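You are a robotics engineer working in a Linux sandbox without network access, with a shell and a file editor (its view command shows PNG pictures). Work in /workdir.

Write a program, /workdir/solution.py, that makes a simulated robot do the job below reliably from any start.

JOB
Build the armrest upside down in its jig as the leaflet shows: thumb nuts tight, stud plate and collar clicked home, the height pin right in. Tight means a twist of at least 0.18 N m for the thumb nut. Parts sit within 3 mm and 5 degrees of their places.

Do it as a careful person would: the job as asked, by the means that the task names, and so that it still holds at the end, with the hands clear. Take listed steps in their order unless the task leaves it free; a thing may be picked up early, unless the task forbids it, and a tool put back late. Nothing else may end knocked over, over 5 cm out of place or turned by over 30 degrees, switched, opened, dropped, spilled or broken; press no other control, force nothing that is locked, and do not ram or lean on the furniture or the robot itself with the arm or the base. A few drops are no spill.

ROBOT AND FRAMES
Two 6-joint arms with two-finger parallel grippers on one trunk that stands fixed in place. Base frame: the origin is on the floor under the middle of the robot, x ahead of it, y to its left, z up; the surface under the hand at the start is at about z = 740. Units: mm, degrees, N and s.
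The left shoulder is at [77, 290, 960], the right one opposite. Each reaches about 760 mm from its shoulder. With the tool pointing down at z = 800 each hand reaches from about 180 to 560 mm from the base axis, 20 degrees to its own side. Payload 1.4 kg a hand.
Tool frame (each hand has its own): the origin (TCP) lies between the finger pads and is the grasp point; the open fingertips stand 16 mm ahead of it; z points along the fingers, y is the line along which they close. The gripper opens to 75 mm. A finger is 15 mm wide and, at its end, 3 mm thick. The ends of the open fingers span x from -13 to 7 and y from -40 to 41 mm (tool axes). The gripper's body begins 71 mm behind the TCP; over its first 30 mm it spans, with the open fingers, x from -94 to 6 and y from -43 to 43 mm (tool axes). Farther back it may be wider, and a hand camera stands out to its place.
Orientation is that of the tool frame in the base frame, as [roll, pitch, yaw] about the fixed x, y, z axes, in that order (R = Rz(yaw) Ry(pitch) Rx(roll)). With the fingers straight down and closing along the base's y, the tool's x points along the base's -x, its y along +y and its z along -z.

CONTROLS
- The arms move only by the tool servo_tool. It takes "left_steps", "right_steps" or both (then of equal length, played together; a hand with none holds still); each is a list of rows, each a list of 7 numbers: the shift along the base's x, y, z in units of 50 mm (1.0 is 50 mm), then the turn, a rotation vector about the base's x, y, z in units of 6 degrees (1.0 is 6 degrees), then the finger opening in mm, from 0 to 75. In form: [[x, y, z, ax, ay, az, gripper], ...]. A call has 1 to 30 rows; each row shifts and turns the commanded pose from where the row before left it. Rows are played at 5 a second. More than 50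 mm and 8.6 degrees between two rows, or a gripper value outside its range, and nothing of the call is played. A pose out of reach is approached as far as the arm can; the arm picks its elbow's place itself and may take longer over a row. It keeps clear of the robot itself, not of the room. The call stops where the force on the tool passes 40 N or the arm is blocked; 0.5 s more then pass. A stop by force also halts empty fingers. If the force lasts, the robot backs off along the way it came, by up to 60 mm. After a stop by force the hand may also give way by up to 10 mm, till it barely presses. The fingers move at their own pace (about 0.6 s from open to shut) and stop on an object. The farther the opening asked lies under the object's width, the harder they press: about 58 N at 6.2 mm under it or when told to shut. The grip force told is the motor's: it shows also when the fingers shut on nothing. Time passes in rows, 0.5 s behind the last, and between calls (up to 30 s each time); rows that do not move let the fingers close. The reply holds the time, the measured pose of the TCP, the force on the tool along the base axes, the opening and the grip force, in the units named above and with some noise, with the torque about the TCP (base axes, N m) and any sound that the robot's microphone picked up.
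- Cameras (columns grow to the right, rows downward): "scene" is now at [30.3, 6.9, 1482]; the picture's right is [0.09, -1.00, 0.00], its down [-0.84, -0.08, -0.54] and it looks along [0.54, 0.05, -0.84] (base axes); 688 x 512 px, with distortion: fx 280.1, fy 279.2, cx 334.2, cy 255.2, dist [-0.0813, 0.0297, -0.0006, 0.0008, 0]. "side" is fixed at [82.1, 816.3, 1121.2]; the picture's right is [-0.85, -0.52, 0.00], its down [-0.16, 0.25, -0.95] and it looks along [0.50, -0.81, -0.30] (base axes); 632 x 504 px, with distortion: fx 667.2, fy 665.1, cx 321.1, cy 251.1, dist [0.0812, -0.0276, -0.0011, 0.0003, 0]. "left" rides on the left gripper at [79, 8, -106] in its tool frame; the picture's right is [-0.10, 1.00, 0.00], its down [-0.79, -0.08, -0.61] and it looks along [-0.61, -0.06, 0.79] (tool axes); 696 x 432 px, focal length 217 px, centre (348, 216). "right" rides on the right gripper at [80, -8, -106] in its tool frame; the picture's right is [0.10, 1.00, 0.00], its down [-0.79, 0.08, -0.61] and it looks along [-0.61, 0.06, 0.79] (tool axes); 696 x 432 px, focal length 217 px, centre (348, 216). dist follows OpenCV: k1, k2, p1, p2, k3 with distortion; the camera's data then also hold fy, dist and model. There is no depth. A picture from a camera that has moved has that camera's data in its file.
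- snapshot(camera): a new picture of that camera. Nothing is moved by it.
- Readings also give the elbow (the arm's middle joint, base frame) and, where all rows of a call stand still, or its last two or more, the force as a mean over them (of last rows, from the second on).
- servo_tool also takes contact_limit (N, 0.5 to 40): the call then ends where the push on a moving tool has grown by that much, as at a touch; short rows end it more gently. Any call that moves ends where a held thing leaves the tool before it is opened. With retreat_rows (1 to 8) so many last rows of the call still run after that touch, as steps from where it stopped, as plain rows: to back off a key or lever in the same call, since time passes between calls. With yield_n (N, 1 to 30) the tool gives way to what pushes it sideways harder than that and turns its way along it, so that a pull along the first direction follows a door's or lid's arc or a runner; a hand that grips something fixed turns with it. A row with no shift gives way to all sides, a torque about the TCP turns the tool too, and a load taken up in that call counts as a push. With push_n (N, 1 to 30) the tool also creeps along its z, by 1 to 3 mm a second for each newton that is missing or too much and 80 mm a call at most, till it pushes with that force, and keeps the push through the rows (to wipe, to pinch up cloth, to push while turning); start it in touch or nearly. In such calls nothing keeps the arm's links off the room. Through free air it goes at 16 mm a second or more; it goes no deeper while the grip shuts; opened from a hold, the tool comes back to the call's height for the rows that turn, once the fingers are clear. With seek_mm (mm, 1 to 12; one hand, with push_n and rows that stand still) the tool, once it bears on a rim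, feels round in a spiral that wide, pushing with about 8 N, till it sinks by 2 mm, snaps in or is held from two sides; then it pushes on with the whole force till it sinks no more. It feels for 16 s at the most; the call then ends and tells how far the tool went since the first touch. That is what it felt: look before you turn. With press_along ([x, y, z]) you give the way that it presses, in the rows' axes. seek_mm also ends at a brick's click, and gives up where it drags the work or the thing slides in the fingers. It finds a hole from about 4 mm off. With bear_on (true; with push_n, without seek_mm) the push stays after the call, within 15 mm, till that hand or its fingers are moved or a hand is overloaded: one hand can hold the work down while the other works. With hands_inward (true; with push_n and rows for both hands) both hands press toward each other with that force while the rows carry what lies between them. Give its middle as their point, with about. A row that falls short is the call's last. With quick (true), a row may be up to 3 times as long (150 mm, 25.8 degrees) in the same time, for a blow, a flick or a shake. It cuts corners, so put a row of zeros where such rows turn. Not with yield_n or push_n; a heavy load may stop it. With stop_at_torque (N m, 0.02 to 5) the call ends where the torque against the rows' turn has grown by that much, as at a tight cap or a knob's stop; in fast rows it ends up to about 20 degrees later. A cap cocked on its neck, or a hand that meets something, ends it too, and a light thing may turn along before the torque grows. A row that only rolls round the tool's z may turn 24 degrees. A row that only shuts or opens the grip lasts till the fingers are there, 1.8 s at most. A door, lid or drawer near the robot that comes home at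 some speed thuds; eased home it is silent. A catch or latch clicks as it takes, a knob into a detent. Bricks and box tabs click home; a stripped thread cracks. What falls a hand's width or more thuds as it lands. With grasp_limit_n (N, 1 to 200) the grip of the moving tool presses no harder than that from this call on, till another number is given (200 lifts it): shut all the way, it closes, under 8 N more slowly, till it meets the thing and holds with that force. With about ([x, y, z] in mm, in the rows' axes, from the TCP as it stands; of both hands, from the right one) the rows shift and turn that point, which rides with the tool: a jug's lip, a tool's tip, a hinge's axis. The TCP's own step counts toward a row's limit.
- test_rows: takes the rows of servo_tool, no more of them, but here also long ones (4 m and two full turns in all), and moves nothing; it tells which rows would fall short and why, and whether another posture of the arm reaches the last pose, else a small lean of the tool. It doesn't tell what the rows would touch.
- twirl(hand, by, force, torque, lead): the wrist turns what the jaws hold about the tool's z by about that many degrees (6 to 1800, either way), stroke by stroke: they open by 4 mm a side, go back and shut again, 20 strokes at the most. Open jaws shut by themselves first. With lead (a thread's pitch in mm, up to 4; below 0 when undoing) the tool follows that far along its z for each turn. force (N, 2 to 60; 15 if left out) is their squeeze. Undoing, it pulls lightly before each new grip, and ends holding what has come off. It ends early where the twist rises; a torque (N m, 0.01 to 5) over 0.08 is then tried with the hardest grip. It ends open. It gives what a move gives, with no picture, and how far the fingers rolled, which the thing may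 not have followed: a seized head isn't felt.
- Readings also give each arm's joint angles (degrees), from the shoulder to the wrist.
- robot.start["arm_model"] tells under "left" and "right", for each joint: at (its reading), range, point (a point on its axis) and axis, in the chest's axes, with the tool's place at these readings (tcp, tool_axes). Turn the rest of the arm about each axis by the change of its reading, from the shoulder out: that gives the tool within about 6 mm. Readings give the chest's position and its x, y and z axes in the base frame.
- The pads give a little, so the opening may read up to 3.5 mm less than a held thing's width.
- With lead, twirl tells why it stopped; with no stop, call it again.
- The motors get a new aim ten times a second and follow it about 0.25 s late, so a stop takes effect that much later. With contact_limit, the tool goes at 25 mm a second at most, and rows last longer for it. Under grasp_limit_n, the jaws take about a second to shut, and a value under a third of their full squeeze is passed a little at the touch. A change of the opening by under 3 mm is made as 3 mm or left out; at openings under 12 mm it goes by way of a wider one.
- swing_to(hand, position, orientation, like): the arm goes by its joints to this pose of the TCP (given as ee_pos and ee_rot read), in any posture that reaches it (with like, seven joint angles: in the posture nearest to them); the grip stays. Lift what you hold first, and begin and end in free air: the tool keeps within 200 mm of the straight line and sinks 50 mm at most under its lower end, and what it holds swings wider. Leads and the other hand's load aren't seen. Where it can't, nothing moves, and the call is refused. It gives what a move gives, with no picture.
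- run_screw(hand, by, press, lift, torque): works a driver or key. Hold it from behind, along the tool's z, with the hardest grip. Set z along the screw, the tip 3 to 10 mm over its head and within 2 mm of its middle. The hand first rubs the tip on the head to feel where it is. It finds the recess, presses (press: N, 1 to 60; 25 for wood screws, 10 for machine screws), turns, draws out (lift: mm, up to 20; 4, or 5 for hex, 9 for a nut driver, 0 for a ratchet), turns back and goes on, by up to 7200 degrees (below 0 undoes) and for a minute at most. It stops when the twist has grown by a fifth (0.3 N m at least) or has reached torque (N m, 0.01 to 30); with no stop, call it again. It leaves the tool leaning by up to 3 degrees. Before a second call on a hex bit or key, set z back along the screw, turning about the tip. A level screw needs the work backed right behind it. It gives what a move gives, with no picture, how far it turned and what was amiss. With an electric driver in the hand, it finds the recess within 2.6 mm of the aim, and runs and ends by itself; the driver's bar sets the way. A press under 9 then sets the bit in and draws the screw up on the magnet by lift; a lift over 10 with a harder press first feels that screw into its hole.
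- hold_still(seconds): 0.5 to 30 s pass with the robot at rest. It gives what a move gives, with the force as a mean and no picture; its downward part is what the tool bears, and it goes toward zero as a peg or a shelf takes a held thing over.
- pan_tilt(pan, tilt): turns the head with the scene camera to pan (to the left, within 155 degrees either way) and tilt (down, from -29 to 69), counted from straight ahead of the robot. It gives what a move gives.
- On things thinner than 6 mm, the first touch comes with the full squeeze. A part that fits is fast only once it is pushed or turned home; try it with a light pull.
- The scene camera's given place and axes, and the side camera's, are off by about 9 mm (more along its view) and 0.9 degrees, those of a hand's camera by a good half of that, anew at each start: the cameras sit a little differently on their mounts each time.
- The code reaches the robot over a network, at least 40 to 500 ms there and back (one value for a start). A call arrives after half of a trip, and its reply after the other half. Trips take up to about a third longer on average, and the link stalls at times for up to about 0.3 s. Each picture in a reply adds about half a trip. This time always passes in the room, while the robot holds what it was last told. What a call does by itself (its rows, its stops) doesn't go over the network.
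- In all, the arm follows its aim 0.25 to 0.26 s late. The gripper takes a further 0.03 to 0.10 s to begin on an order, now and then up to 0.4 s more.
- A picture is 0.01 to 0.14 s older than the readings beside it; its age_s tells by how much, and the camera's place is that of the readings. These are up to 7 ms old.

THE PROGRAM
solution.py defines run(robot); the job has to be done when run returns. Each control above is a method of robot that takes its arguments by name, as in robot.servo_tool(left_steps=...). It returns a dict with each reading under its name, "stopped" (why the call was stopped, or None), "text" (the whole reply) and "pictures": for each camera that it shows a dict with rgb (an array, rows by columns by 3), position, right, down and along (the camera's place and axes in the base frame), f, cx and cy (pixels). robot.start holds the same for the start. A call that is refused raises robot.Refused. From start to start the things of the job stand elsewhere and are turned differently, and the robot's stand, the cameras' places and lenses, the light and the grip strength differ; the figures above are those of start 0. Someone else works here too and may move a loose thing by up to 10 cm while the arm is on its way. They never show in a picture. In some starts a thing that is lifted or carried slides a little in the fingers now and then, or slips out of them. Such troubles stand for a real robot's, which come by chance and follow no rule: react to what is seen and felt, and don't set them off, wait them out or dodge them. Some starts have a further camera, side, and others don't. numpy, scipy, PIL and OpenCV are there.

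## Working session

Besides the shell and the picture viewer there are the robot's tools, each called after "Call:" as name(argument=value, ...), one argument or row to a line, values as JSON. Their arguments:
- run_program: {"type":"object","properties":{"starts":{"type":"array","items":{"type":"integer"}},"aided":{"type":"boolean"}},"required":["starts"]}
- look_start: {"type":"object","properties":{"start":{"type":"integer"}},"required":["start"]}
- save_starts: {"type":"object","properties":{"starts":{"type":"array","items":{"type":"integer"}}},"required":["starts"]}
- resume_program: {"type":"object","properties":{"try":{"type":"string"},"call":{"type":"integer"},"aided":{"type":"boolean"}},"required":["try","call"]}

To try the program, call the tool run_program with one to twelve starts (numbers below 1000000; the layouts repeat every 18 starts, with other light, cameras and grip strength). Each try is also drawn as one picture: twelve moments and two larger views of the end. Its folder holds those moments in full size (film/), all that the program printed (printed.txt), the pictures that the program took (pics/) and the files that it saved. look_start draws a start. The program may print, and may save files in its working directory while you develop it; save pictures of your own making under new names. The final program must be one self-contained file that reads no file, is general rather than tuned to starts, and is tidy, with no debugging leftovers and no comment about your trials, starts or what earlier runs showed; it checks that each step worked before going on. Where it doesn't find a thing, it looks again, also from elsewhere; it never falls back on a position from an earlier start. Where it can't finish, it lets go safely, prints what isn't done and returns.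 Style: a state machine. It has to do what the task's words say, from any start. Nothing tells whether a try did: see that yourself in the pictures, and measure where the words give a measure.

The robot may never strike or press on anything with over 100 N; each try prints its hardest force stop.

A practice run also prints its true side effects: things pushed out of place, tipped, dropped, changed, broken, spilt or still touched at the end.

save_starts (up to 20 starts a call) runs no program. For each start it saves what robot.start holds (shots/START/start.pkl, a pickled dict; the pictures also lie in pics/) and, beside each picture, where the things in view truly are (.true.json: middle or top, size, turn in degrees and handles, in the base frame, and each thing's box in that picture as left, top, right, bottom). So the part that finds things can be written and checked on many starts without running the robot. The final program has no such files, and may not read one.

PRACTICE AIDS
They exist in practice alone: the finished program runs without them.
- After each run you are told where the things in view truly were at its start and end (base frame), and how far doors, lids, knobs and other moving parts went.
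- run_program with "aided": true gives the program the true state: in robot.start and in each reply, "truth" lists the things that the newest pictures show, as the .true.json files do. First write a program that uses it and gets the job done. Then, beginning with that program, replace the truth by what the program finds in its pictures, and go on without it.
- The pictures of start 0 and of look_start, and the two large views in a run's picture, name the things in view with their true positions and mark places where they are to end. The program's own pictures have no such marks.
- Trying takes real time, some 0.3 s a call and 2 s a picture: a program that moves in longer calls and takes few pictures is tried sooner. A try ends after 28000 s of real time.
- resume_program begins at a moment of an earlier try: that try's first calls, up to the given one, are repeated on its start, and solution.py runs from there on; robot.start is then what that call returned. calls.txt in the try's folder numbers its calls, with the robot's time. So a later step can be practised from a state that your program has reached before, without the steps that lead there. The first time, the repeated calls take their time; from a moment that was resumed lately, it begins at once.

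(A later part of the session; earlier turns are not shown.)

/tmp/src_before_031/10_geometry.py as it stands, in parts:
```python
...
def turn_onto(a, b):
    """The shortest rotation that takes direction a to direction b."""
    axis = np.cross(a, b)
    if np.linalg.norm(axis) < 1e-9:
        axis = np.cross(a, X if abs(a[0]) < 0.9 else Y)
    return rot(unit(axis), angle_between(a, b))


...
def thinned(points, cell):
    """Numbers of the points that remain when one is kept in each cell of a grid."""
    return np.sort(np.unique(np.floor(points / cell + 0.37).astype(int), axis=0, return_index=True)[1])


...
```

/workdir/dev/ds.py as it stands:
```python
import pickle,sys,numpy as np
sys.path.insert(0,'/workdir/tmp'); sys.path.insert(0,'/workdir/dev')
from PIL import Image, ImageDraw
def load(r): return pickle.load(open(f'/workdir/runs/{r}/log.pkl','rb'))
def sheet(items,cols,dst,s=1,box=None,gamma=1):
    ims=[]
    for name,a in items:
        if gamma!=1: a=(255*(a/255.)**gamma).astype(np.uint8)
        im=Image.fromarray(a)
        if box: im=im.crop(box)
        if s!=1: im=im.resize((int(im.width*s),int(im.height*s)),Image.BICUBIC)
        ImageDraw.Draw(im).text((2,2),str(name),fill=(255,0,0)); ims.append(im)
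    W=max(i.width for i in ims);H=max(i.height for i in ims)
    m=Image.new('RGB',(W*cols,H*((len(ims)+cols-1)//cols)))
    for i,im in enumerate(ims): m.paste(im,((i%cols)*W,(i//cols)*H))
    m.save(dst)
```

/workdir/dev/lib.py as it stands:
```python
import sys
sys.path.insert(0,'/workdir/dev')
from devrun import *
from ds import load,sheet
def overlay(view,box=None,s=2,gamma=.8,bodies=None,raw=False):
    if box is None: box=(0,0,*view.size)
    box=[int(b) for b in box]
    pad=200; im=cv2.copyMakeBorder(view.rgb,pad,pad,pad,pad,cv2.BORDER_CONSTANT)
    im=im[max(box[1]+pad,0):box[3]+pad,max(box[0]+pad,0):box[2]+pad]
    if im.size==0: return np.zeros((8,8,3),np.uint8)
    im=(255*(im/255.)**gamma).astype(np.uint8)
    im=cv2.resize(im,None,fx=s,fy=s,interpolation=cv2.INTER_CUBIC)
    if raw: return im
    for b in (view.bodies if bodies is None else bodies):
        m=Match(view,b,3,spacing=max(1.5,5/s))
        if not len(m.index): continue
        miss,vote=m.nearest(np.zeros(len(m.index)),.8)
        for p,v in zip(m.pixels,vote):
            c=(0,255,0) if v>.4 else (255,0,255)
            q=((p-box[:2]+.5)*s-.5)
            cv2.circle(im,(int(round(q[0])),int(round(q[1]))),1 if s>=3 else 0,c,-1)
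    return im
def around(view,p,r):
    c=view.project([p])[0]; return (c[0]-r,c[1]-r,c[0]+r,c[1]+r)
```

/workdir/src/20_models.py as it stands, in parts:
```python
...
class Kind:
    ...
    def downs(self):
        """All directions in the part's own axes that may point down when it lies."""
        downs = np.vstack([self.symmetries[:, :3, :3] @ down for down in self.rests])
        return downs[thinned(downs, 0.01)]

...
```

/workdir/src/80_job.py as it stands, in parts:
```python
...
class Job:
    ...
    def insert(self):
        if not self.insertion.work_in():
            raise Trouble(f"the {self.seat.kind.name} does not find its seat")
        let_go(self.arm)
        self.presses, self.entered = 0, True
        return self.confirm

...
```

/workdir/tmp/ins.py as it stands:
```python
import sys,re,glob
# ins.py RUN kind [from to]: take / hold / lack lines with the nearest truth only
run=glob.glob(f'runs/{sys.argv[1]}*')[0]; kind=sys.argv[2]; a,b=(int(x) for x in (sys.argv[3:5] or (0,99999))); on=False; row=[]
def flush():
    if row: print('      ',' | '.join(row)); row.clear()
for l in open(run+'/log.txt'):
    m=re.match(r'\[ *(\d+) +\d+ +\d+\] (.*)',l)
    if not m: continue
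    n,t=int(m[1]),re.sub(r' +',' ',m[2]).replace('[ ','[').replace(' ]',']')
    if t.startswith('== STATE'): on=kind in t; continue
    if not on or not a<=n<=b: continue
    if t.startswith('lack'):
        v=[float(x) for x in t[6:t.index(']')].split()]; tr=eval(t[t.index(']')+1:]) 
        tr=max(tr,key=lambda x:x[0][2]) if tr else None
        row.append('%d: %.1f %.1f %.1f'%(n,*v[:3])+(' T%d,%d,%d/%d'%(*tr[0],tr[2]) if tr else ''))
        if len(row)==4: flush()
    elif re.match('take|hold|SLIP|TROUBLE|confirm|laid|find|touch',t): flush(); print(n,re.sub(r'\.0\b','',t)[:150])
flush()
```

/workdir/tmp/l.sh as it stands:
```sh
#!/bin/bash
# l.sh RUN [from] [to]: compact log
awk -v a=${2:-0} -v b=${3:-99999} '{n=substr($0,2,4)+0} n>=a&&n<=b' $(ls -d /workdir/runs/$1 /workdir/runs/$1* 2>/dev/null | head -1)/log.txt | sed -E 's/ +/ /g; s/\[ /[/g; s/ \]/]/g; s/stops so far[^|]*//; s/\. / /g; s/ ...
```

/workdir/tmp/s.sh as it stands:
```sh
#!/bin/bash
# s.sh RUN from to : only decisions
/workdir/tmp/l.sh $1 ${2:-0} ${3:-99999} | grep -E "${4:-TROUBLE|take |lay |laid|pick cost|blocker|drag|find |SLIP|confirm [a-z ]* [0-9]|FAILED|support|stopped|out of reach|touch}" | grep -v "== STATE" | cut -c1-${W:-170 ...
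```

Call:
run_program(
  starts=[35,42,44,38,33,23],
  aided=true,
)

```text
start 35: the program ran to its end; ended at 1698 s after 968 calls; force stops 0; side effects: none; picture: runs/035_start35/film.png
truly, at the start (base frame, mm): arm pad middle [337.0, -187.0, 753.0], turned 63.0 degrees; glide strip middle [730.0, -129.0, 760.0], turned -136.0 degrees; arm column middle [672.0, -41.0, 796.0], turned 45.0 degrees; spacer middle [248.0, -329.0, 752.0], turned -137.0 degrees; slide liner middle [303.0, -389.0, 768.0], turned -56.0 degrees; spacer middle [341.0, -424.0, 752.0], turned 98.0 degrees; slide liner middle [395.0, -479.0, 768.0], turned 29.0 degrees; seat bracket middle [246.0, -602.0, 751.0], turned 84.0 degrees; height pin middle [332.0, -508.0, 770.0], turned -135.0 degrees; stud plate middle [603.0, -2.0, 772.0], turned -135.0 degrees; thumb nut middle [205.0, -348.0, 760.0], turned 169.0 degrees; thumb nut middle [133.0, -451.0, 760.0], turned -135.0 degrees; column collar middle [239.0, -449.0, 759.0], turned -101.0 degrees; leaflet middle [607.0, -491.0, 873.0], turned -133.0 degrees
truly, at the end (base frame, mm): arm pad middle [465.0, -253.0, 765.0], turned 45.0 degrees; glide strip middle [465.0, -252.0, 792.0], turned -135.0 degrees; arm column middle [465.0, -252.0, 844.0], turned 45.0 degrees; spacer middle [419.0, -300.0, 806.0], turned 68.0 degrees; slide liner middle [455.0, -263.0, 882.0], turned -135.0 degrees; spacer middle [512.0, -206.0, 806.0], turned 145.0 degrees; slide liner middle [476.0, -242.0, 882.0], turned 45.0 degrees; seat bracket middle [493.0, -281.0, 869.0], turned -135.0 degrees; height pin middle [462.0, -249.0, 837.0], turned -135.0 degrees; stud plate middle [465.0, -253.0, 796.0], turned -135.0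 degrees; thumb nut middle [512.0, -207.0, 822.0], turned -163.0 degrees; thumb nut middle [419.0, -300.0, 822.0], turned 153.0 degrees; column collar middle [465.0, -252.0, 895.0], turned 45.0 degrees; leaflet middle [607.0, -491.0, 873.0], turned -133.0 degrees
the arm pad is in its place
the stud plate is in its place
the glide strip is in its place
the arm column is in its place
the spacer is in its place
the spacer is in its place
the thumb nut takes a twist of 0.51 N m
the thumb nut is in its place
the right arm fell short
the thumb nut takes a twist of 0.46 N m
the thumb nut is in its place
the slide liner is in its place
the slide liner is in its place
the column collar is in its place
the seat bracket is in its place
the height pin is in its place
the armrest is built

start 42: the program ran to its end; ended at 3321 s after 1822 calls; force stops 0; side effects: none; picture: runs/035_start42/film.png
truly, at the start (base frame, mm): arm pad middle [364.0, -2.0, 753.0], turned -137.0 degrees; glide strip middle [658.0, 275.0, 760.0], turned -91.0 degrees; arm column middle [591.0, 303.0, 796.0], turned -84.0 degrees; spacer middle [483.0, -255.0, 752.0], turned 41.0 degrees; slide liner middle [559.0, -216.0, 768.0], turned 77.0 degrees; spacer middle [618.0, -220.0, 752.0], turned 93.0 degrees; slide liner middle [481.0, -189.0, 768.0], turned -141.0 degrees; seat bracket middle [666.0, -177.0, 764.0], turned -67.0 degrees; height pin middle [643.0, -275.0, 770.0], turned -90.0 degrees; stud plate middle [465.0, 229.0, 767.0], turned 81.0 degrees; thumb nut middle [463.0, -315.0, 760.0], turned -90.0 degrees; thumb nut middle [463.0, -375.0, 760.0], turned -90.0 degrees; column collar middle [551.0, -289.0, 759.0], turned -94.0 degrees
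truly, at the end (base frame, mm): arm pad middle [558.0, 0.0, 765.0], turned 90.0 degrees; glide strip middle [558.0, 0.0, 792.0], turned -90.0 degrees; arm column middle [558.0, 0.0, 844.0], turned -90.0 degrees; spacer middle [558.0, 66.0, 806.0], turned 65.0 degrees; slide liner middle [559.0, -14.0, 882.0], turned -90.0 degrees; spacer middle [558.0, -66.0, 806.0], turned 23.0 degrees; slide liner middle [559.0, 15.0, 882.0], turned 90.0 degrees; seat bracket middle [599.0, 0.0, 869.0], turned -90.0 degrees; height pin middle [552.0, 0.0, 837.0], turned -91.0 degrees; stud plate middle [558.0, 0.0, 796.0], turned -90.0 degrees; thumb nut middle [558.0, -66.0, 822.0], turned -60.0 degrees; thumb nut middle [558.0, 66.0, 822.0], turned 159.0 degrees; column collar middle [558.0, 0.0, 895.0], turned -91.0 degrees; height lever middle [463.0, 595.0, 771.0], turned 180.0 degrees; lever paddle middle [523.0, 574.0, 768.0], turned 90.0 degrees; spring guide middle [593.0, 500.0, 756.0], turned -90.0 degrees
the arm pad is in its place
the stud plate has slipped out of the fingers
the stud plate is not where it was
the stud plate is in its place
the glide strip is in its place
the arm column is in its place
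the spacer does not find its seat
the spacer does not find its seat
the spacer does not find its seat
the spacer is in its place
the spacer has slipped out of the fingers
the spacer is in its place
the thumb nut does not find its seat
the thumb nut takes a twist of 0.38 N m
the thumb nut is in its place
the thumb nut takes a twist of 0.69 N m
the thumb nut is in its place
the slide liner is not where it was
the slide liner is in its place
the slide liner is in its place
the column collar is in its place
the seat bracket is in its place
the height pin is in its place
the armrest is built

start 44: the program ran to its end; ended at 2994 s after 1647 calls; force stops 0; side effects: none; picture: runs/035_start44/film.png
truly, at the start (base frame, mm): arm pad middle [702.0, -22.0, 753.0], turned -105.0 degrees; glide strip middle [658.0, 275.0, 760.0], turned -91.0 degrees; arm column middle [573.0, 249.0, 796.0], turned -109.0 degrees; spacer middle [575.0, -271.0, 752.0], turned 132.0 degrees; slide liner middle [525.0, -219.0, 768.0], turned 81.0 degrees; spacer middle [475.0, -219.0, 752.0], turned -146.0 degrees; slide liner middle [521.0, -270.0, 768.0], turned 117.0 degrees; seat bracket middle [455.0, -103.0, 764.0], turned 127.0 degrees; height pin middle [643.0, -275.0, 770.0], turned -90.0 degrees; stud plate middle [485.0, 329.0, 767.0], turned 87.0 degrees; thumb nut middle [463.0, -315.0, 760.0], turned -90.0 degrees; thumb nut middle [463.0, -375.0, 760.0], turned -90.0 degrees; column collar middle [529.0, -353.0, 759.0], turned -97.0 degrees; height lever middle [463.0, 595.0, 771.0], turned 180.0 degrees; lever paddle middle [523.0, 574.0, 768.0], turned 90.0 degrees; spring guide middle [593.0, 500.0, 756.0], turned -90.0 degrees
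truly, at the end (base frame, mm): arm pad middle [559.0, -1.0, 765.0], turned 90.0 degrees; glide strip middle [559.0, -1.0, 792.0], turned 90.0 degrees; arm column middle [558.0, -1.0, 844.0], turned -90.0 degrees; spacer middle [558.0, -66.0, 806.0], turned 175.0 degrees; slide liner middle [399.0, 179.0, 752.0], turned -102.0 degrees; spacer middle [559.0, 66.0, 806.0], turned -158.0 degrees; slide liner middle [558.0, 14.0, 882.0], turned 90.0 degrees; seat bracket middle [455.0, -103.0, 764.0], turned 127.0 degrees; height pin middle [643.0, -275.0, 770.0], turned -90.0 degrees; stud plate middle [559.0, -1.0, 796.0], turned -90.0 degrees; thumb nut middle [558.0, -67.0, 822.0], turned -57.0 degrees; thumb nut middle [559.0, 65.0, 822.0], turned -135.0 degrees; column collar middle [529.0, -353.0, 759.0], turned -97.0 degrees; height lever middle [463.0, 595.0, 771.0], turned 180.0 degrees; lever paddle middle [523.0, 574.0, 768.0], turned 90.0 degrees; spring guide middle [593.0, 500.0, 756.0], turned -90.0 degrees
the arm pad is in its place
the stud plate has slipped out of the fingers
the stud plate has slipped out of the fingers
the stud plate is in its place
the glide strip is in its place
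the arm column is in its place
the spacer is in its place
the spacer is in its place
the thumb nut takes a twist of 0.44 N m
the thumb nut is in its place
the thumb nut takes a twist of 0.48 N m
the thumb nut is in its place
the slide liner is in its place
the slide liner has slipped out of the fingers
the slide liner does not find its seat
the slide liner does not find its seat
the slide liner does not find its seat
the slide liner does not find its seat
not done: slide liner, column collar, seat bracket, height pin

start 38: the program ran to its end; ended at 1611 s after 974 calls; force stops 0; side effects: none; picture: runs/035_start38/film.png
truly, at the start (base frame, mm): arm pad middle [303.0, -114.0, 753.0], turned 49.0 degrees; glide strip middle [608.0, 275.0, 760.0], turned -91.0 degrees; arm column middle [502.0, 278.0, 796.0], turned -93.0 degrees; spacer middle [531.0, -288.0, 752.0], turned -164.0 degrees; slide liner middle [497.0, -209.0, 768.0], turned 142.0 degrees; spacer middle [548.0, -222.0, 752.0], turned 81.0 degrees; slide liner middle [609.0, -206.0, 768.0], turned 77.0 degrees; seat bracket middle [567.0, -57.0, 753.0], turned -101.0 degrees; height pin middle [593.0, -275.0, 770.0], turned -90.0 degrees; stud plate middle [439.0, 272.0, 772.0], turned -93.0 degrees; thumb nut middle [413.0, -315.0, 760.0], turned -90.0 degrees; thumb nut middle [413.0, -375.0, 760.0], turned -90.0 degrees; column collar middle [471.0, -283.0, 759.0], turned -114.0 degrees; lever paddle middle [473.0, 574.0, 768.0], turned 90.0 degrees; height lever middle [413.0, 595.0, 771.0], turned 180.0 degrees; spring guide middle [543.0, 500.0, 756.0], turned -90.0 degrees
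truly, at the end (base frame, mm): arm pad middle [508.0, 0.0, 765.0], turned 90.0 degrees; glide strip middle [509.0, -1.0, 792.0], turned -90.0 degrees; arm column middle [509.0, -1.0, 844.0], turned -90.0 degrees; spacer middle [508.0, 66.0, 806.0], turned -175.0 degrees; slide liner middle [509.0, 14.0, 882.0], turned 90.0 degrees; spacer middle [508.0, -66.0, 806.0], turned 86.0 degrees; slide liner middle [509.0, -15.0, 882.0], turned -90.0 degrees; seat bracket middle [549.0, -1.0, 869.0], turned -90.0 degrees; height pin middle [504.0, -1.0, 837.0], turned -90.0 degrees; stud plate middle [508.0, 0.0, 796.0], turned 90.0 degrees; thumb nut middle [508.0, -66.0, 822.0], turned -127.0 degrees; thumb nut middle [508.0, 66.0, 822.0], turned 180.0 degrees; column collar middle [509.0, -1.0, 895.0], turned -90.0 degrees; height lever middle [413.0, 595.0, 771.0], turned 180.0 degrees; lever paddle middle [473.0, 574.0, 768.0], turned 90.0 degrees; spring guide middle [543.0, 500.0, 756.0], turned -90.0 degrees
the arm pad is in its place
the stud plate is in its place
the glide strip is in its place
the arm column is in its place
the spacer is in its place
the spacer is in its place
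the thumb nut takes a twist of 0.50 N m
the thumb nut is in its place
the thumb nut takes a twist of 0.48 N m
the thumb nut is in its place
the slide liner is in its place
the slide liner is in its place
the column collar is in its place
the seat bracket is in its place
the height pin is in its place
the armrest is built

start 33: the program ran to its end; ended at 2896 s after 1419 calls; force stops 0; side effects: none; picture: runs/035_start33/film.png
truly, at the start (base frame, mm): arm pad middle [373.0, 33.0, 753.0], turned -132.0 degrees; glide strip middle [658.0, 275.0, 760.0], turned -91.0 degrees; arm column middle [592.0, 276.0, 796.0], turned -92.0 degrees; spacer middle [629.0, -210.0, 752.0], turned 63.0 degrees; slide liner middle [542.0, -152.0, 760.0], turned -107.0 degrees; spacer middle [460.0, -271.0, 752.0], turned -80.0 degrees; slide liner middle [519.0, -229.0, 768.0], turned -47.0 degrees; seat bracket middle [453.0, -113.0, 751.0], turned 17.0 degrees; height pin middle [643.0, -275.0, 770.0], turned -90.0 degrees; stud plate middle [500.0, 275.0, 772.0], turned -82.0 degrees; thumb nut middle [415.0, -348.0, 752.0], turned -109.0 degrees; thumb nut middle [463.0, -375.0, 760.0], turned -90.0 degrees; column collar middle [545.0, -302.0, 759.0], turned -101.0 degrees
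truly, at the end (base frame, mm): arm pad middle [558.0, 1.0, 765.0], turned -90.0 degrees; glide strip middle [559.0, 0.0, 792.0], turned 90.0 degrees; arm column middle [559.0, 0.0, 844.0], turned -90.0 degrees; spacer middle [558.0, -65.0, 806.0], turned 80.0 degrees; slide liner middle [559.0, -15.0, 882.0], turned -90.0 degrees; spacer middle [559.0, 66.0, 806.0], turned -128.0 degrees; slide liner middle [560.0, 14.0, 882.0], turned 90.0 degrees; seat bracket middle [599.0, -1.0, 869.0], turned -90.0 degrees; height pin middle [553.0, 0.0, 837.0], turned -91.0 degrees; stud plate middle [558.0, 1.0, 796.0], turned 90.0 degrees; thumb nut middle [558.0, -65.0, 822.0], turned -63.0 degrees; thumb nut middle [558.0, 67.0, 822.0], turned -167.0 degrees; column collar middle [559.0, 0.0, 895.0], turned -91.0 degrees; height lever middle [463.0, 595.0, 771.0], turned 180.0 degrees; lever paddle middle [523.0, 574.0, 768.0], turned 90.0 degrees; spring guide middle [593.0, 500.0, 756.0], turned -90.0 degrees
the arm pad is in its place
the stud plate is in its place
the glide strip is not where it was
the glide strip is in its place
the left arm finds no free way
the arm column is in its place
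the spacer is in its place
the spacer is in its place
the thumb nut takes a twist of 0.45 N m
the thumb nut is in its place
the thumb nut is not where it was
the right arm does not reach that far
the thumb nut takes a twist of 0.40 N m
the thumb nut is in its place
the slide liner is in its place
the slide liner is in its place
the column collar is in its place
the seat bracket is in its place
the height pin is in its place
the armrest is built

start 23: the program ran to its end; ended at 2052 s after 1160 calls; force stops 0; side effects: none; picture: runs/035_start23/film.png
truly, at the start (base frame, mm): arm pad middle [634.0, 40.0, 753.0], turned -97.0 degrees; glide strip middle [608.0, 325.0, 760.0], turned -91.0 degrees; arm column middle [532.0, 324.0, 796.0], turned -97.0 degrees; spacer middle [477.0, -157.0, 752.0], turned 168.0 degrees; slide liner middle [520.0, -198.0, 760.0], turned -30.0 degrees; spacer middle [544.0, -236.0, 752.0], turned -93.0 degrees; slide liner middle [592.0, -323.0, 768.0], turned 76.0 degrees; seat bracket middle [613.0, -131.0, 760.0], turned 75.0 degrees; height pin middle [593.0, -225.0, 770.0], turned -90.0 degrees; stud plate middle [436.0, 330.0, 772.0], turned -91.0 degrees; thumb nut middle [413.0, -265.0, 760.0], turned -90.0 degrees; thumb nut middle [413.0, -325.0, 760.0], turned -90.0 degrees; column collar middle [487.0, -233.0, 759.0], turned -105.0 degrees
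truly, at the end (base frame, mm): arm pad middle [509.0, 50.0, 765.0], turned -90.0 degrees; glide strip middle [509.0, 50.0, 792.0], turned 90.0 degrees; arm column middle [509.0, 51.0, 844.0], turned -90.0 degrees; spacer middle [509.0, 117.0, 806.0], turned 170.0 degrees; slide liner middle [510.0, 65.0, 882.0], turned 90.0 degrees; spacer middle [509.0, -15.0, 806.0], turned 10.0 degrees; slide liner middle [510.0, 36.0, 882.0], turned -90.0 degrees; seat bracket middle [549.0, 51.0, 869.0], turned -90.0 degrees; height pin middle [503.0, 51.0, 838.0], turned -89.0 degrees; stud plate middle [509.0, 50.0, 796.0], turned 90.0 degrees; thumb nut middle [509.0, 116.0, 822.0], turned -124.0 degrees; thumb nut middle [509.0, -16.0, 822.0], turned -72.0 degrees; column collar middle [509.0, 51.0, 895.0], turned -90.0 degrees; lever paddle middle [473.0, 624.0, 768.0], turned 90.0 degrees; height lever middle [413.0, 645.0, 771.0], turned 180.0 degrees; spring guide middle [543.0, 550.0, 756.0], turned -90.0 degrees
the arm pad is in its place
the stud plate is in its place
the glide strip is in its place
the arm column is in its place
the spacer is in its place
the spacer is in its place
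the thumb nut takes a twist of 0.39 N m
the thumb nut is in its place
the thumb nut takes a twist of 0.61 N m
the thumb nut is in its place
the slide liner is in its place
the slide liner is in its place
the column collar is in its place
the seat bracket is in its place
the height pin is in its place
the armrest is built
```

```bash
cd /workdir; python tmp/ins.py 035_start44 liner | cut -c1-175 | awk 'NR<=62'
```

```text
975 take slide liner grasp [20.91 0. 43.83 179.32 0. -15.69] skew 0
987 hold [0.06 -0.1 1.95 0.07 0.37 0.07] bias [0.25 -0.02 -0.34 -0.06 -0.63 -0.] False
998 laid 0.77 [-212.95 42.5 -0. 0. -0. -119.9] [([525, -219, 768], 81, 0), ([338, 30, 760], -120, 0)]
999 take slide liner grasp [16.07 0. 46.43 -0. -140. -0.] skew 0
1010 hold [0.05 0.27 1.74 0.04 0.22 0.09] bias [0.04 0.09 -0.18 0.18 -0.12 0.] False
       1022: -2.5 0.1 24.0 T558,12,906/0 | 1024: 0.3 0.3 3.4 T558,15,885/0
1027 confirm slide liner 0.88 [0.08 0.46 0.17 -0.02 0.2 0.27] [([525, -219, 768], 81, 0), ([558, 14, 882], 90, 0)]
1028 take slide liner grasp [9. 0. 44. 0. 180. 0.] skew 0
1039 hold [0.4 -0.08 -0.05 -0.04 0.02 0.04] bias [-0.38 -0.06 -0.01 -0.12 0.84 0.] False
1050 laid 0.86 [-217.18 -222.89 -0. -0.01 0. 100.08] [([339, -210, 760], 100, 0), ([558, 14, 882], 90, 0)]
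1050 take slide liner grasp [27.43 0. 45.07 -0. -130. -0.] skew 0
1062 hold [0.03 -0.27 0.25 0.03 -0.21 -0.02] bias [0.25 -0.01 -0.45 -0.04 -0.49 -0.02] False
1065 TROUBLE the slide liner has slipped out of the fingers 
1080 find slide liner 22.1 [-213.4 -128.22 22.37 -23.98 78.19 27.25]
1080 take slide liner grasp [-1.83 0. 14.09 0. 80. 0.] skew 0
1094 hold [-0.83 -0.2 -0.31 0.08 -0.15 0.1] bias [-0.69 -0. 0.71 -0. 0.58 0.03] False
1105 laid 0.78 [-185.79 57.21 27.99 -47.87 80.47 47.87] [([382, 76, 752], 61, 81), ([558, 14, 882], 90, 0)]
1106 take slide liner grasp [4.47 0. 41. 0. 120. 0.] skew 0
1119 hold [0.8 -0.09 0.67 -0.3 -0.02 0.44] bias [1.15 -0.06 -0.64 -0.1 -1.28 0.1] False
       1134: 2.0 0.2 34.9 T558,-18,915/9 | 1136: 2.2 0.1 31.1 T558,-18,911/10 | 1142: 0.2 -0.6 33.8 T557,-16,914/9 | 1144: 0.7 -0.1 31.1 T558,-16,911/9
       1150: 0.9 -1.3 33.8 T556,-17,914/9 | 1152: 1.6 0.0 31.2 T558,-17,911/10 | 1158: -0.6 0.1 31.9 T558,-15,912/9 | 1160: -0.4 0.3 30.8 T558,-15,911/10
       1176: 2.1 0.3 35.2 T558,-18,915/9 | 1178: 2.4 0.2 31.5 T558,-18,911/10 | 1185: -1.8 -0.5 32.4 T558,-14,912/9 | 1187: -1.6 -0.5 30.8 T558,-14,911/9
       1194: 2.1 -1.8 34.9 T556,-18,915/9 | 1196: 2.7 -0.7 31.6 T557,-18,911/10 | 1203: 0.3 2.0 34.2 T560,-16,914/9 | 1205: 2.6 3.2 34.0 T561,-18,914/10
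       1219: -1.4 0.2 32.6 T558,-14,912/9 | 1221: -1.1 0.2 30.6 T558,-14,911/10
1223 TROUBLE the slide liner does not find its seat 
1234 laid 0.74 [-192.42 62.28 28. -30.79 86.13 30.79] [([381, 74, 752], 39, 81), ([558, 13, 882], 90, 0)]
1234 take slide liner grasp [4.47 0. 41. 0. 120. 0.] skew 0
1248 hold [-0.2 -0.11 -0.34 -0.09 -0.08 0.1] bias [0.4 -0.03 -0.14 -0.02 -0.68 0.15] False
       1267: 0.6 -0.6 34.2 T557,-16,916/9 | 1269: 1.0 -0.0 29.0 T558,-16,911/9 | 1275: 0.5 -0.4 34.0 T558,-16,916/8 | 1277: 1.0 0.1 29.1 T558,-16,911/9
       1283: 1.4 -2.0 32.9 T556,-16,915/9 | 1285: 1.7 0.1 29.4 T558,-17,911/9 | 1291: -1.4 1.6 37.1 T560,-14,919/9 | 1307: 2.6 1.6 34.1 T559,-17,916/9
       1309: 2.7 0.9 29.4 T558,-16,911/10 | 1316: 1.4 -0.2 43.3 T557,-15,924/11 | 1318: 4.3 4.9 31.5 T563,-17,914/11 | 1324: 1.3 -1.7 31.5 T556,-16,914/9
       1326: 2.4 -1.4 31.5 T557,-16,914/10 | 1333: 0.4 1.8 32.6 T560,-15,915/9 | 1335: 0.6 0.8 28.6 T559,-15,911/9 | 1349: -2.0 0.5 33.7 T558,-13,915/9
       1351: -1.1 0.7 28.8 T559,-14,911/9
1353 TROUBLE the slide liner does not find its seat 
1366 laid 0.77 [-241.02 248.55 28. -15.53 89.03 15.53] [([339, 257, 752], 20, 81), ([558, 13, 882], 90, 0)]
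1366 take slide liner grasp [4.47 0. 41. 0. 120. 0.] skew 0
1379 hold [-0.76 -0.15 1.06 0. 0.09 -0.13] bias [0.84 -0.03 -0.02 -0. -1.01 0.19] False
       1402: 0.7 0.0 34.2 T558,-16,918/9 | 1404: 1.7 0.8 27.0 T558,-17,911/9 | 1406: 2.3 1.1 25.8 T559,-16,911/12 | 1412: 0.0 -0.3 33.5 T558,-15,917/9
       1414: 0.8 1.0 26.8 T559,-16,911/9 | 1416: 1.1 1.1 26.0 T559,-15,910/12 | 1422: 0.4 -1.6 33.5 T556,-16,917/9 | 1424: 1.1 -1.3 29.9 T557,-16,914/9
       1430: 0.1 1.7 34.9 T560,-15,919/9 | 1432: 0.2 1.1 26.8 T559,-15,911/9 | 1434: 0.9 1.0 25.7 T559,-15,910/12 | 1447: 1.5 0.6 33.1 T558,-17,917/9
       1449: 2.2 1.5 28.1 T559,-17,912/9 | 1456: -1.0 -1.5 32.2 T556,-14,916/9 | 1458: 0.1 0.3 26.7 T558,-15,911/10 | 1460: 0.8 0.4 26.1 T558,-15,910/11
       1466: 2.1 -1.0 34.6 T557,-17,918/9 | 1468: 2.9 -1.2 30.0 T557,-18,914/10 | 1475: 1.6 1.2 32.5 T559,-16,916/9 | 1477: 3.0 2.7 29.9 T560,-17,914/10
       1490: -1.1 0.4 34.0 T558,-14,918/9 | 1492: -0.7 0.7 26.5 T558,-14,911/9 | 1494: -0.3 0.8 25.7 T559,-14,910/11
1495 TROUBLE the slide liner does not find its seat 
1507 laid 0.77 [-185.05 57.26 28. -47.27 80.7 47.27] [([387, 76, 752], 60, 81), ([558, 14, 882], 90, 0)]
1507 take slide liner grasp [4.47 0. 43.5 0. 120. 0.] skew 0
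1519 hold [0.25 -0.07 2.13 -0.43 -0.11 0.83] bias [0.28 -0.08 -0.03 -0.16 -0.42 0.12] False
       1538: 0.1 -0.3 33.4 T558,-13,917/9 | 1540: 0.5 0.3 27.0 T558,-14,910/9 | 1542: 1.1 0.5 26.1 T558,-13,910/12 | 1548: -0.0 -0.1 32.8 T558,-13,916/9
       1550: 0.6 0.4 27.0 T558,-14,911/9 | 1552: 1.1 0.7 25.9 T559,-13,910/12 | 1558: 0.9 -1.0 36.0 T557,-14,919/9 | 1560: 1.7 0.1 27.2 T558,-15,911/9
       1562: 2.3 0.4 26.0 T558,-14,910/12 | 1568: -0.7 0.3 33.1 T559,-13,916/9 | 1570: 0.5 1.7 30.4 T560,-14,914/9 | 1584: 2.0 0.8 35.3 T559,-15,918/9
       1586: 2.0 0.2 27.7 T559,-15,911/9 | 1593: -1.2 -1.1 34.2 T557,-12,917/9 | 1595: -0.4 -0.2 27.2 T558,-13,910/9 | 1597: 0.5 0.2 24.9 T558,-13,908/10
       1603: 1.9 -2.9 34.3 T556,-15,917/8 | 1605: 2.7 -2.3 30.7 T556,-15,914/9 | 1612: 0.1 1.8 34.2 T560,-13,918/8 | 1614: 1.2 2.0 30.2 T560,-14,914/9
       1628: -1.2 1.3 35.1 T559,-12,918/8 | 1630: -0.0 0.3 27.4 T558,-13,911/8 | 1632: 1.2 0.2 24.5 T559,-13,908/10
1633 TROUBLE the slide liner does not find its seat 
1646 laid 0.72 [-154.67 201.07 28. 77.92 63.27 -77.92] [([399, 179, 752], -102, 81), ([558, 14, 882], 90, 0)]
```

```bash
cd /workdir; python tmp/ins.py 035_start42 spacer | cut -c1-175 | awk 'NR<=44'; cat > tmp/t16.py <<'E'
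import sys; sys.path.insert(0,'/workdir/dev')
from lib import *
from scipy.spatial import ConvexHull
for k in dict.fromkeys(KINDS):
    h=ConvexHull(k.shape.corners); eq=h.equations; out=[]
    for e in eq[thinned(eq[:,:3],0.02)]:
        n=e[:3]; foot=k.balance-n*(k.balance@n+e[3])
        if (eq[:,:3]@foot+eq[:,3]).max()<1e-3:
            d=-(k.balance@n+e[3]); best=np.inf
            for a in np.arange(0,360,15):
                ax=turn_onto(Z,n)@rot(Z,a)@X
                hs=[((k.shape.corners-k.balance)@(rot(ax,t)@n)).max() for t in np.arange(0,46,1.0)]
                m=np.argmax(np.r_[np.diff(hs)<0,True]); best=min(best,m)
            if not k.round or abs(n[1])<0.14 and n[0]>=-0.01: out.append((np.round(n,2).tolist(),int(best),'OK' if (k.downs()@n).max()>0.997-0.01*k.round else 'MISSING'))
    print(k.name,[o for o in out if o[2]!='OK' or len(out)<8], 'listed',np.round(k.rests,2).tolist())
E
timeout 200 python tmp/t16.py | cut -c1-700
```

```text
362 take spacer grasp [8.43 0. 17.07 163.14 0. -76.07] skew 0
375 hold [0.3 -0.17 2.16 0.01 -0.24 -0.01] bias [0.01 0.01 0.01 -0.08 0.18 0.] False
       391: 0.9 -2.4 18.0 T563,65,824/0 | 397: 0.4 -3.0 18.0 T564,64,824/1 | 399: 0.1 -10.8 13.7 T571,64,821/29
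403 SLIP 0.9605865421854302 [0.04 0.02 -0.62 -0.18 0.28 0.]
       405: -0.4 -0.4 14.1 T561,64,821/33 | 407: 0.2 -1.0 13.4 T562,64,821/32 | 413: 0.4 -1.5 13.6 T562,64,821/34 | 415: 0.2 -1.7 13.6 T562,64,821/31
       421: -1.2 -2.6 14.9 T563,63,822/33 | 423: -0.4 -3.5 13.7 T564,64,821/31 | 429: 1.0 0.4 12.3 T560,65,820/34 | 431: 0.9 0.4 11.8 T560,65,819/33
       437: -0.5 -0.6 14.3 T561,63,822/33 | 439: 0.3 -1.3 13.4 T561,64,821/33 | 445: 0.8 -3.1 16.5 T563,65,824/33 | 452: 0.6 0.5 12.8 T560,66,820/34
       454: 0.6 1.6 13.1 T562,66,821/32
455 TROUBLE the spacer does not find its seat 
470 laid 0.7 [-162.62 134.13 -0. -0. -0. -159.74] [([395, 134, 744], 73, 0), ([618, -220, 752], 93, 0)]
471 take spacer grasp [7.07 0. 18.43 169.14 0. -61.56] skew 0
486 hold [-0.89 0.18 1.83 -0.02 -0.35 0.02] bias [-0.08 0.06 0.16 0.38 0.39 -0.] False
       495: 1.1 0.8 17.0 T559,66,823/0 | 501: -1.5 -2.1 17.9 T562,63,824/0
508 SLIP 6.138752985026781 [-0.18 0.17 4.03 -2.54 -2.54 0.01]
       508: -0.3 1.0 17.3 T560,65,820/24 | 515: -1.1 -7.1 19.7 T567,64,822/17 | 517: -3.7 -12.9 6.1 T572,61,809/15 | 523: -1.5 -1.2 19.7 T561,63,822/19
       530: 10.8 9.5 6.0 T551,75,810/18 | 537: -1.9 -0.2 19.7 T560,63,823/14 | 544: -0.5 -2.5 20.5 T563,64,823/14 | 551: 0.2 1.4 13.3 T559,65,816/15
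       553: 0.2 1.4 12.8 T559,65,816/14
554 TROUBLE the spacer does not find its seat 
561 SLIP 0.9481469274121337 [0.56 -0.68 0.59 3.77 3.67 0.03]
569 laid 0.7 [-161.34 133.39 -0. 0. -0. -159.98] [([397, 134, 744], 87, 0), ([618, -220, 752], 93, 0)]
569 take spacer grasp [7.07 0. 18.43 169.14 0. -61.56] skew 0
580 hold [0. -0.05 1.09 -0.01 -0.34 0.01] bias [-0.04 0.05 0.1 0.43 0.42 -0.] False
       589: 1.7 0.9 17.1 T559,66,823/0 | 595: -2.1 -3.0 18.2 T563,62,824/1
602 SLIP 0.9145950426190472 [-0.14 0.13 0.63 -0.08 -0.05 0.]
       602: -1.0 0.8 18.2 T559,63,824/3 | 609: 0.0 -0.2 18.1 T560,64,824/3 | 616: -2.0 -0.2 18.2 T560,62,824/3 | 623: 1.3 0.9 16.4 T559,65,822/3
       630: -2.8 -2.4 18.1 T562,61,824/1
635 SLIP 1.1521784392722925 [-0.14 0.13 0.8 -0.22 -0.19 0.]
       637: -0.2 -1.4 18.2 T561,64,824/6 | 644: -5.0 -9.5 17.8 T570,59,823/4 | 646: -11.2 -16.8 1.1 T577,53,807/1
647 TROUBLE the spacer does not find its seat 
659 laid 0.76 [-158.84 -75.31 -0. 0. -0. -179.81] [([399, -75, 744], 67, 0), ([618, -220, 752], 93, 0)]
659 take spacer grasp [7.07 0. 18.43 169.14 0. -61.56] skew 0
677 hold [-0.58 0.26 2.9 -0.02 -0.58 0.02] bias [-0.01 -0.02 -0.01 0.07 0.06 0.] False
       686: -0.2 -3.3 19.0 T566,62,824/2 | 692: -1.0 -3.1 19.0 T566,61,824/1
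697 SLIP 1.0306396650159215 [-0.79 0.48 0.51 -0.03 0.5 0.01]
       699: -3.1 -4.0 18.9 T566,59,824/1
704 SLIP 1.0719666883382175 [-0.39 0.19 0.96 1.76 1.86 0.04]
       706: 1.7 -1.2 19.6 T563,64,824/7 | 713: -2.5 -1.7 19.2 T564,60,823/8 | 720: 2.2 1.3 19.1 T559,65,823/8 | 722: 3.1 3.0 3.4 T558,65,808/8
       724: 3.1 2.9 3.7 T558,65,808/9
727 confirm spacer 0.61 [0.45 0.57 -0.84 -0.29 0.39 0.] [([558, 65, 806], 66, 0), ([618, -220, 752], 93, 0)]
728 take seat bracket grasp [-8.43 0. 82.93 0. 50. 0.] skew 0
745 hold [-0.86 -0.01 -0.13 -0. -0.28 0.04] bias [-0.07 0. -0.05 0.01 -0.01 -0.03] False
758 laid 0.74 [-233.3 13.37 18.99 -46.69 80.96 46.65] [([323, 90, 759], 92, 90)]
758 take spacer grasp [7.07 0. 18.43 169.14 0. -61.56] skew 0
773 hold [1. 0.11 0.83 -0. -0.22 0.] bias [0.04 -0.04 0.13 -0.09 -0.14 -0.] False
arm pad [([-0.0, -1.0, -0.0], 22, 'OK'), ([0.0, 1.0, 0.0], 22, 'OK'), ([-1.0, 0.0, 0.0], 6, 'MISSING'), ([0.0, 0.0, -1.0], 45, 'OK'), ([1.0, 0.0, 0.0], 6, 'MISSING'), ([-0.0, -0.0, 1.0], 45, 'OK')] listed [[-0.0, -0.0, -1.0], [0.0, 0.0, 1.0], [0.0, 1.0, 0.0]]
stud plate [([-0.0, 0.9, 0.45], 10, 'MISSING'), ([-1.0, 0.0, 0.0], 3, 'MISSING'), ([1.0, -0.0, -0.0], 3, 'MISSING'), ([-0.0, -0.9, 0.45], 10, 'MISSING'), ([0.0, -0.0, 1.0], 3, 'MISSING')] listed [[-0.0, -0.0, -1.0], [0.0, 1.0, 0.0], [0.0, 0.74, 0.67]]
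glide strip [([-0.99, -0.16, -0.0], 1, 'MISSING'), ([-1.0, -0.0, -0.0], 3, 'MISSING'), ([0.99, 0.16, -0.0], 1, 'MISSING'), ([1.0, 0.0, 0.0], 3, 'MISSING'), ([0.99, -0.16, 0.0], 1, 'MISSING'), ([-0.0, 0.0, 1.0], 45, 'MISSING'), ([-0.99, 0.16, 0.0], 1, 'MISSING')] listed [[-0.0, -0.0, -1.0], [0.0, 1.0, 0.0]]
arm column [([-0.84, 0.0, 0.54], 14, 'MISSING'), ([0.0, 1.0, 0.03], 45, 'OK'), ([0.0, 0.0, 1.0], 13, 'MISSING'), ([0.0, -1.0, 0.03], 45, 'OK'), ([0.84, 0.0, 0.54], 14, 'MISSING'), ([0.0, 0.0, -1.0], 29, 'OK')] listed [[-0.0, -0.0, -1.0], [0.0, 1.0, 0.0]]
spacer [([0.99, 0.13, 0.0], 10, 'OK'), ([0.99, -0.13, -0.0], 10, 'OK'), ([-0.0, 0.0, 1.0], 45, 'MISSING'), ([-0.0, -0.0, -1.0], 45, 'OK')] listed [[-0.0, -0.0, -1.0], [1.0, 0.0, 0.0]]
thumb nut [([0.99, 0.13, -0.0], 9, 'OK'), ([0.99, -0.13, 0.0], 9, 'OK'), ([-0.0, 0.0, 1.0], 45, 'OK'), ([0.88, -0.12, -0.46], 9, 'OK'), ([0.88, 0.12, -0.46], 9, 'OK'), ([0.0, 0.0, -1.0], 25, 'OK')] listed [[-0.0, -0.0, -1.0], [0.0, 0.0, 1.0], [0.89, 0.0, -0.46], [1.0, 0.0, 0.0]]
slide liner [([0.0, 0.0, -1.0], 21, 'OK'), ([0.0, -0.99, -0.15], 44, 'MISSING'), ([-1.0, -0.0, -0.0], 45, 'OK'), ([-0.0, -0.0, 1.0], 42, 'OK'), ([0.0, 0.99, -0.15], 44, 'MISSING'), ([0.99, -0.0, -0.16], 45, 'MISSING')] listed [[-0.0, -0.0, -1.0], [0.0, 0.0, 1.0], [-1.0, -0.0, -0.0], [1.0, 0.0, 0.0], [0.0, 1.0, 0.0], [-0.0, -1.0, -0.0]]
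column collar [([-1.0, 0.0, 0.0], 16, 'OK'), ([1.0, -0.0, -0.0], 16, 'OK'), ([0.0, 0.0, -1.0], 45, 'OK'), ([0.0, -1.0, 0.0], 25, 'OK'), ([0.0, 1.0, 0.0], 25, 'OK'), ([0.0, 0.0, 1.0], 45, 'OK')] listed [[-0.0, -0.0, -1.0], [0.0, 0.0, 1.0], [0.0, 1.0, 0.0], [1.0, 0.0, 0.0]]
seat bracket [([-0.0, 0.84, -0.54], 25, 'OK'), ([1.0, 0.0, -0.0], 45, 'OK'), ([0.0, -1.0, 0.0], 45, 'OK'), ([-1.0, 0.0, 0.0], 45, 'OK'), ([0.0, -0.0, 1.0], 21, 'OK')] listed [[1.0, 0.0, 0.0], [-1.0, -0.0, -0.0], [0.0, 0.85, -0.52], [-0.0, -1.0, -0.0], [0.0, 0.0, 1.0]]
height pin [([0.96, -0.13, -0.23], 9, 'OK'), ([0.96, 0.13, -0.23], 9, 'OK'), ([0.99, -0.13, 0.0], 1, 'OK'), ([0.99, 0.13, -0.0], 1, 'OK'), ([0.0, -0.0, 1.0], 40, 'OK'), ([-0.0, 0.0, -1.0], 4, 'MISSING')] listed [[0.97, 0.0, -0.23], [1.0, 0.0, 0.0], [0.0, 0.0, 1.0]]
```

```bash
cd /workdir; for r in 42 44; do python tmp/ins.py 035_start$r plate | cut -c1-150 | head -14; done; for r in 35 33 42; do grep -E "TROUBLE" runs/035_start$r/log.txt | grep -v "find its seat\|plate" | sed -E 's/ +/ /g' | cut -c1-120; done; W=170 tmp/s.sh 035_start33 0 99999 "blocker|drag|touch|strokes"
```

```text
85 take stud plate grasp [-0.06 -11.75 7.94 -91.19 -3.51 4.62] skew 1.439548991215834
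99 hold [0.44 0.14 2.05 0.6 0.31 -0.24] bias [0.01 0.59 0.07 0.44 -0.06 0.64] False
102 TROUBLE the stud plate has slipped out of the fingers 
119 find stud plate 16 [-208.48 -268.46 24.59 -6.49 -151.6 91.66]
120 take stud plate grasp [1.91 -14.83 7.9 -89.75 -7.85 7.85] skew 0
133 hold [0.89 0.23 1.07 -0.02 -0.14 0.08] bias [-0.01 -0.06 0.04 0.11 0.03 0.01] False
135 SLIP 2.697893174097873 [2. 0.3 -0.5 -1.27 0.12 0.79]
149 laid 0.33 [-227.75 294.47 -0.01 -0. -0.01 -19.26] [([330, 277, 764], 161, 0)]
149 TROUBLE the stud plate is not where it was 
165 find stud plate 21.3 [-228.43 276.73 0.08 0.12 0.04 -19.38]
165 take stud plate grasp [5.5 0. 25.53 -0. -150. -0.] skew 0
177 hold [-0.33 0.02 0.59 0.03 0.06 0.03] bias [-0.06 0.01 -0.22 0.08 0.25 -0.01] False
       189: -0.5 0.4 2.5 T557,1,800/0 | 191: -1.3 0.0 0.2 T558,0,797/1
193 SLIP 3.6089716147437216 [2.9 -0.15 3.23 -0.76 -5.77 0.12]
137 take stud plate grasp [-1.78 -11.05 7.61 -3.6 126.19 127.06] skew 2.2874920325916315
148 hold [-0.6 0.11 2.06 0.3 0.16 2.46] bias [-0.05 0.24 -0.02 -0.06 0.02 0.38] False
151 TROUBLE the stud plate has slipped out of the fingers 
168 find stud plate 25.8 [-225.93 233.06 19.08 -86.22 -32.11 31.79]
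168 take stud plate grasp [-0. -7. 7.9 0. 127.28 127.28] skew 0
179 hold [-0.92 -0.21 0.22 0.05 0.04 -0.12] bias [-0.04 -0.08 -0.02 -0.04 -0.01 -0.04] False
182 TROUBLE the stud plate has slipped out of the fingers 
198 find stud plate 9.4 [-227.29 275.6 30.18 -127.89 -43.66 18.26]
198 take stud plate grasp [-10.34 -12.02 7.62 4.38 -121.88 -128.66] skew 3.098313342964761
209 hold [-0.1 0.17 -1.86 3.84 0.29 0.19] bias [-0.1 -0.02 -0.1 0.06 0.11 0.28] False
222 laid 0.57 [-237.72 317.17 0.02 -0. 0.05 20.18] [([324, 314, 764], -160, 0)]
222 take stud plate grasp [20.5 0. 25.53 -0. -150. -0.] skew 0
233 hold [0.46 -0.08 0.76 -0.02 -0.1 0.02] bias [-0.03 0.01 -0.06 0.05 0.04 -0.02] False
       243: 0.2 0.1 1.7 T557,1,798/0 | 245: -0.7 -0.3 0.8 T558,0,797/1 | 247: -2.0 0.3 1.2 T558,0,796/0
[ 577 998 81] TROUBLE the right arm fell short 
[ 242 532 55] TROUBLE the glide strip is not where it was 
[ 520 1199 142] TROUBLE the left arm finds no free way 
[ 922 1970 189] TROUBLE the thumb nut is not where it was 
[ 960 2044 196] TROUBLE the right arm does not reach that far 
[ 776 1571 173] TROUBLE the spacer has slipped out of the fingers 
[1502 2832 226] TROUBLE the slide liner is not where it was 
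[120 259 41] touch right [-1.09 -8.42 67.86 104.01 140.08 17.98] 0.9698668061463933
[132 286 43] blocker arm column
[157 327 46] drag [-64.96 2.25 0]
[157 327 46] touch left [103.1 257.11 41.19 126.24 103.3 18.68] 1.2055866783130034
[650 1457 174] strokes left 270.0 100.0 [-9.53 0 23.5 0 120 0]
[997 2108 202] strokes right 365.0 90.0 [-8.43 0 25.07 0 130 0]
[1402 2854 238] touch left [-55.07 0.92 98.19 -34.68 116.35 -32.26] 2.7642478236849413
```

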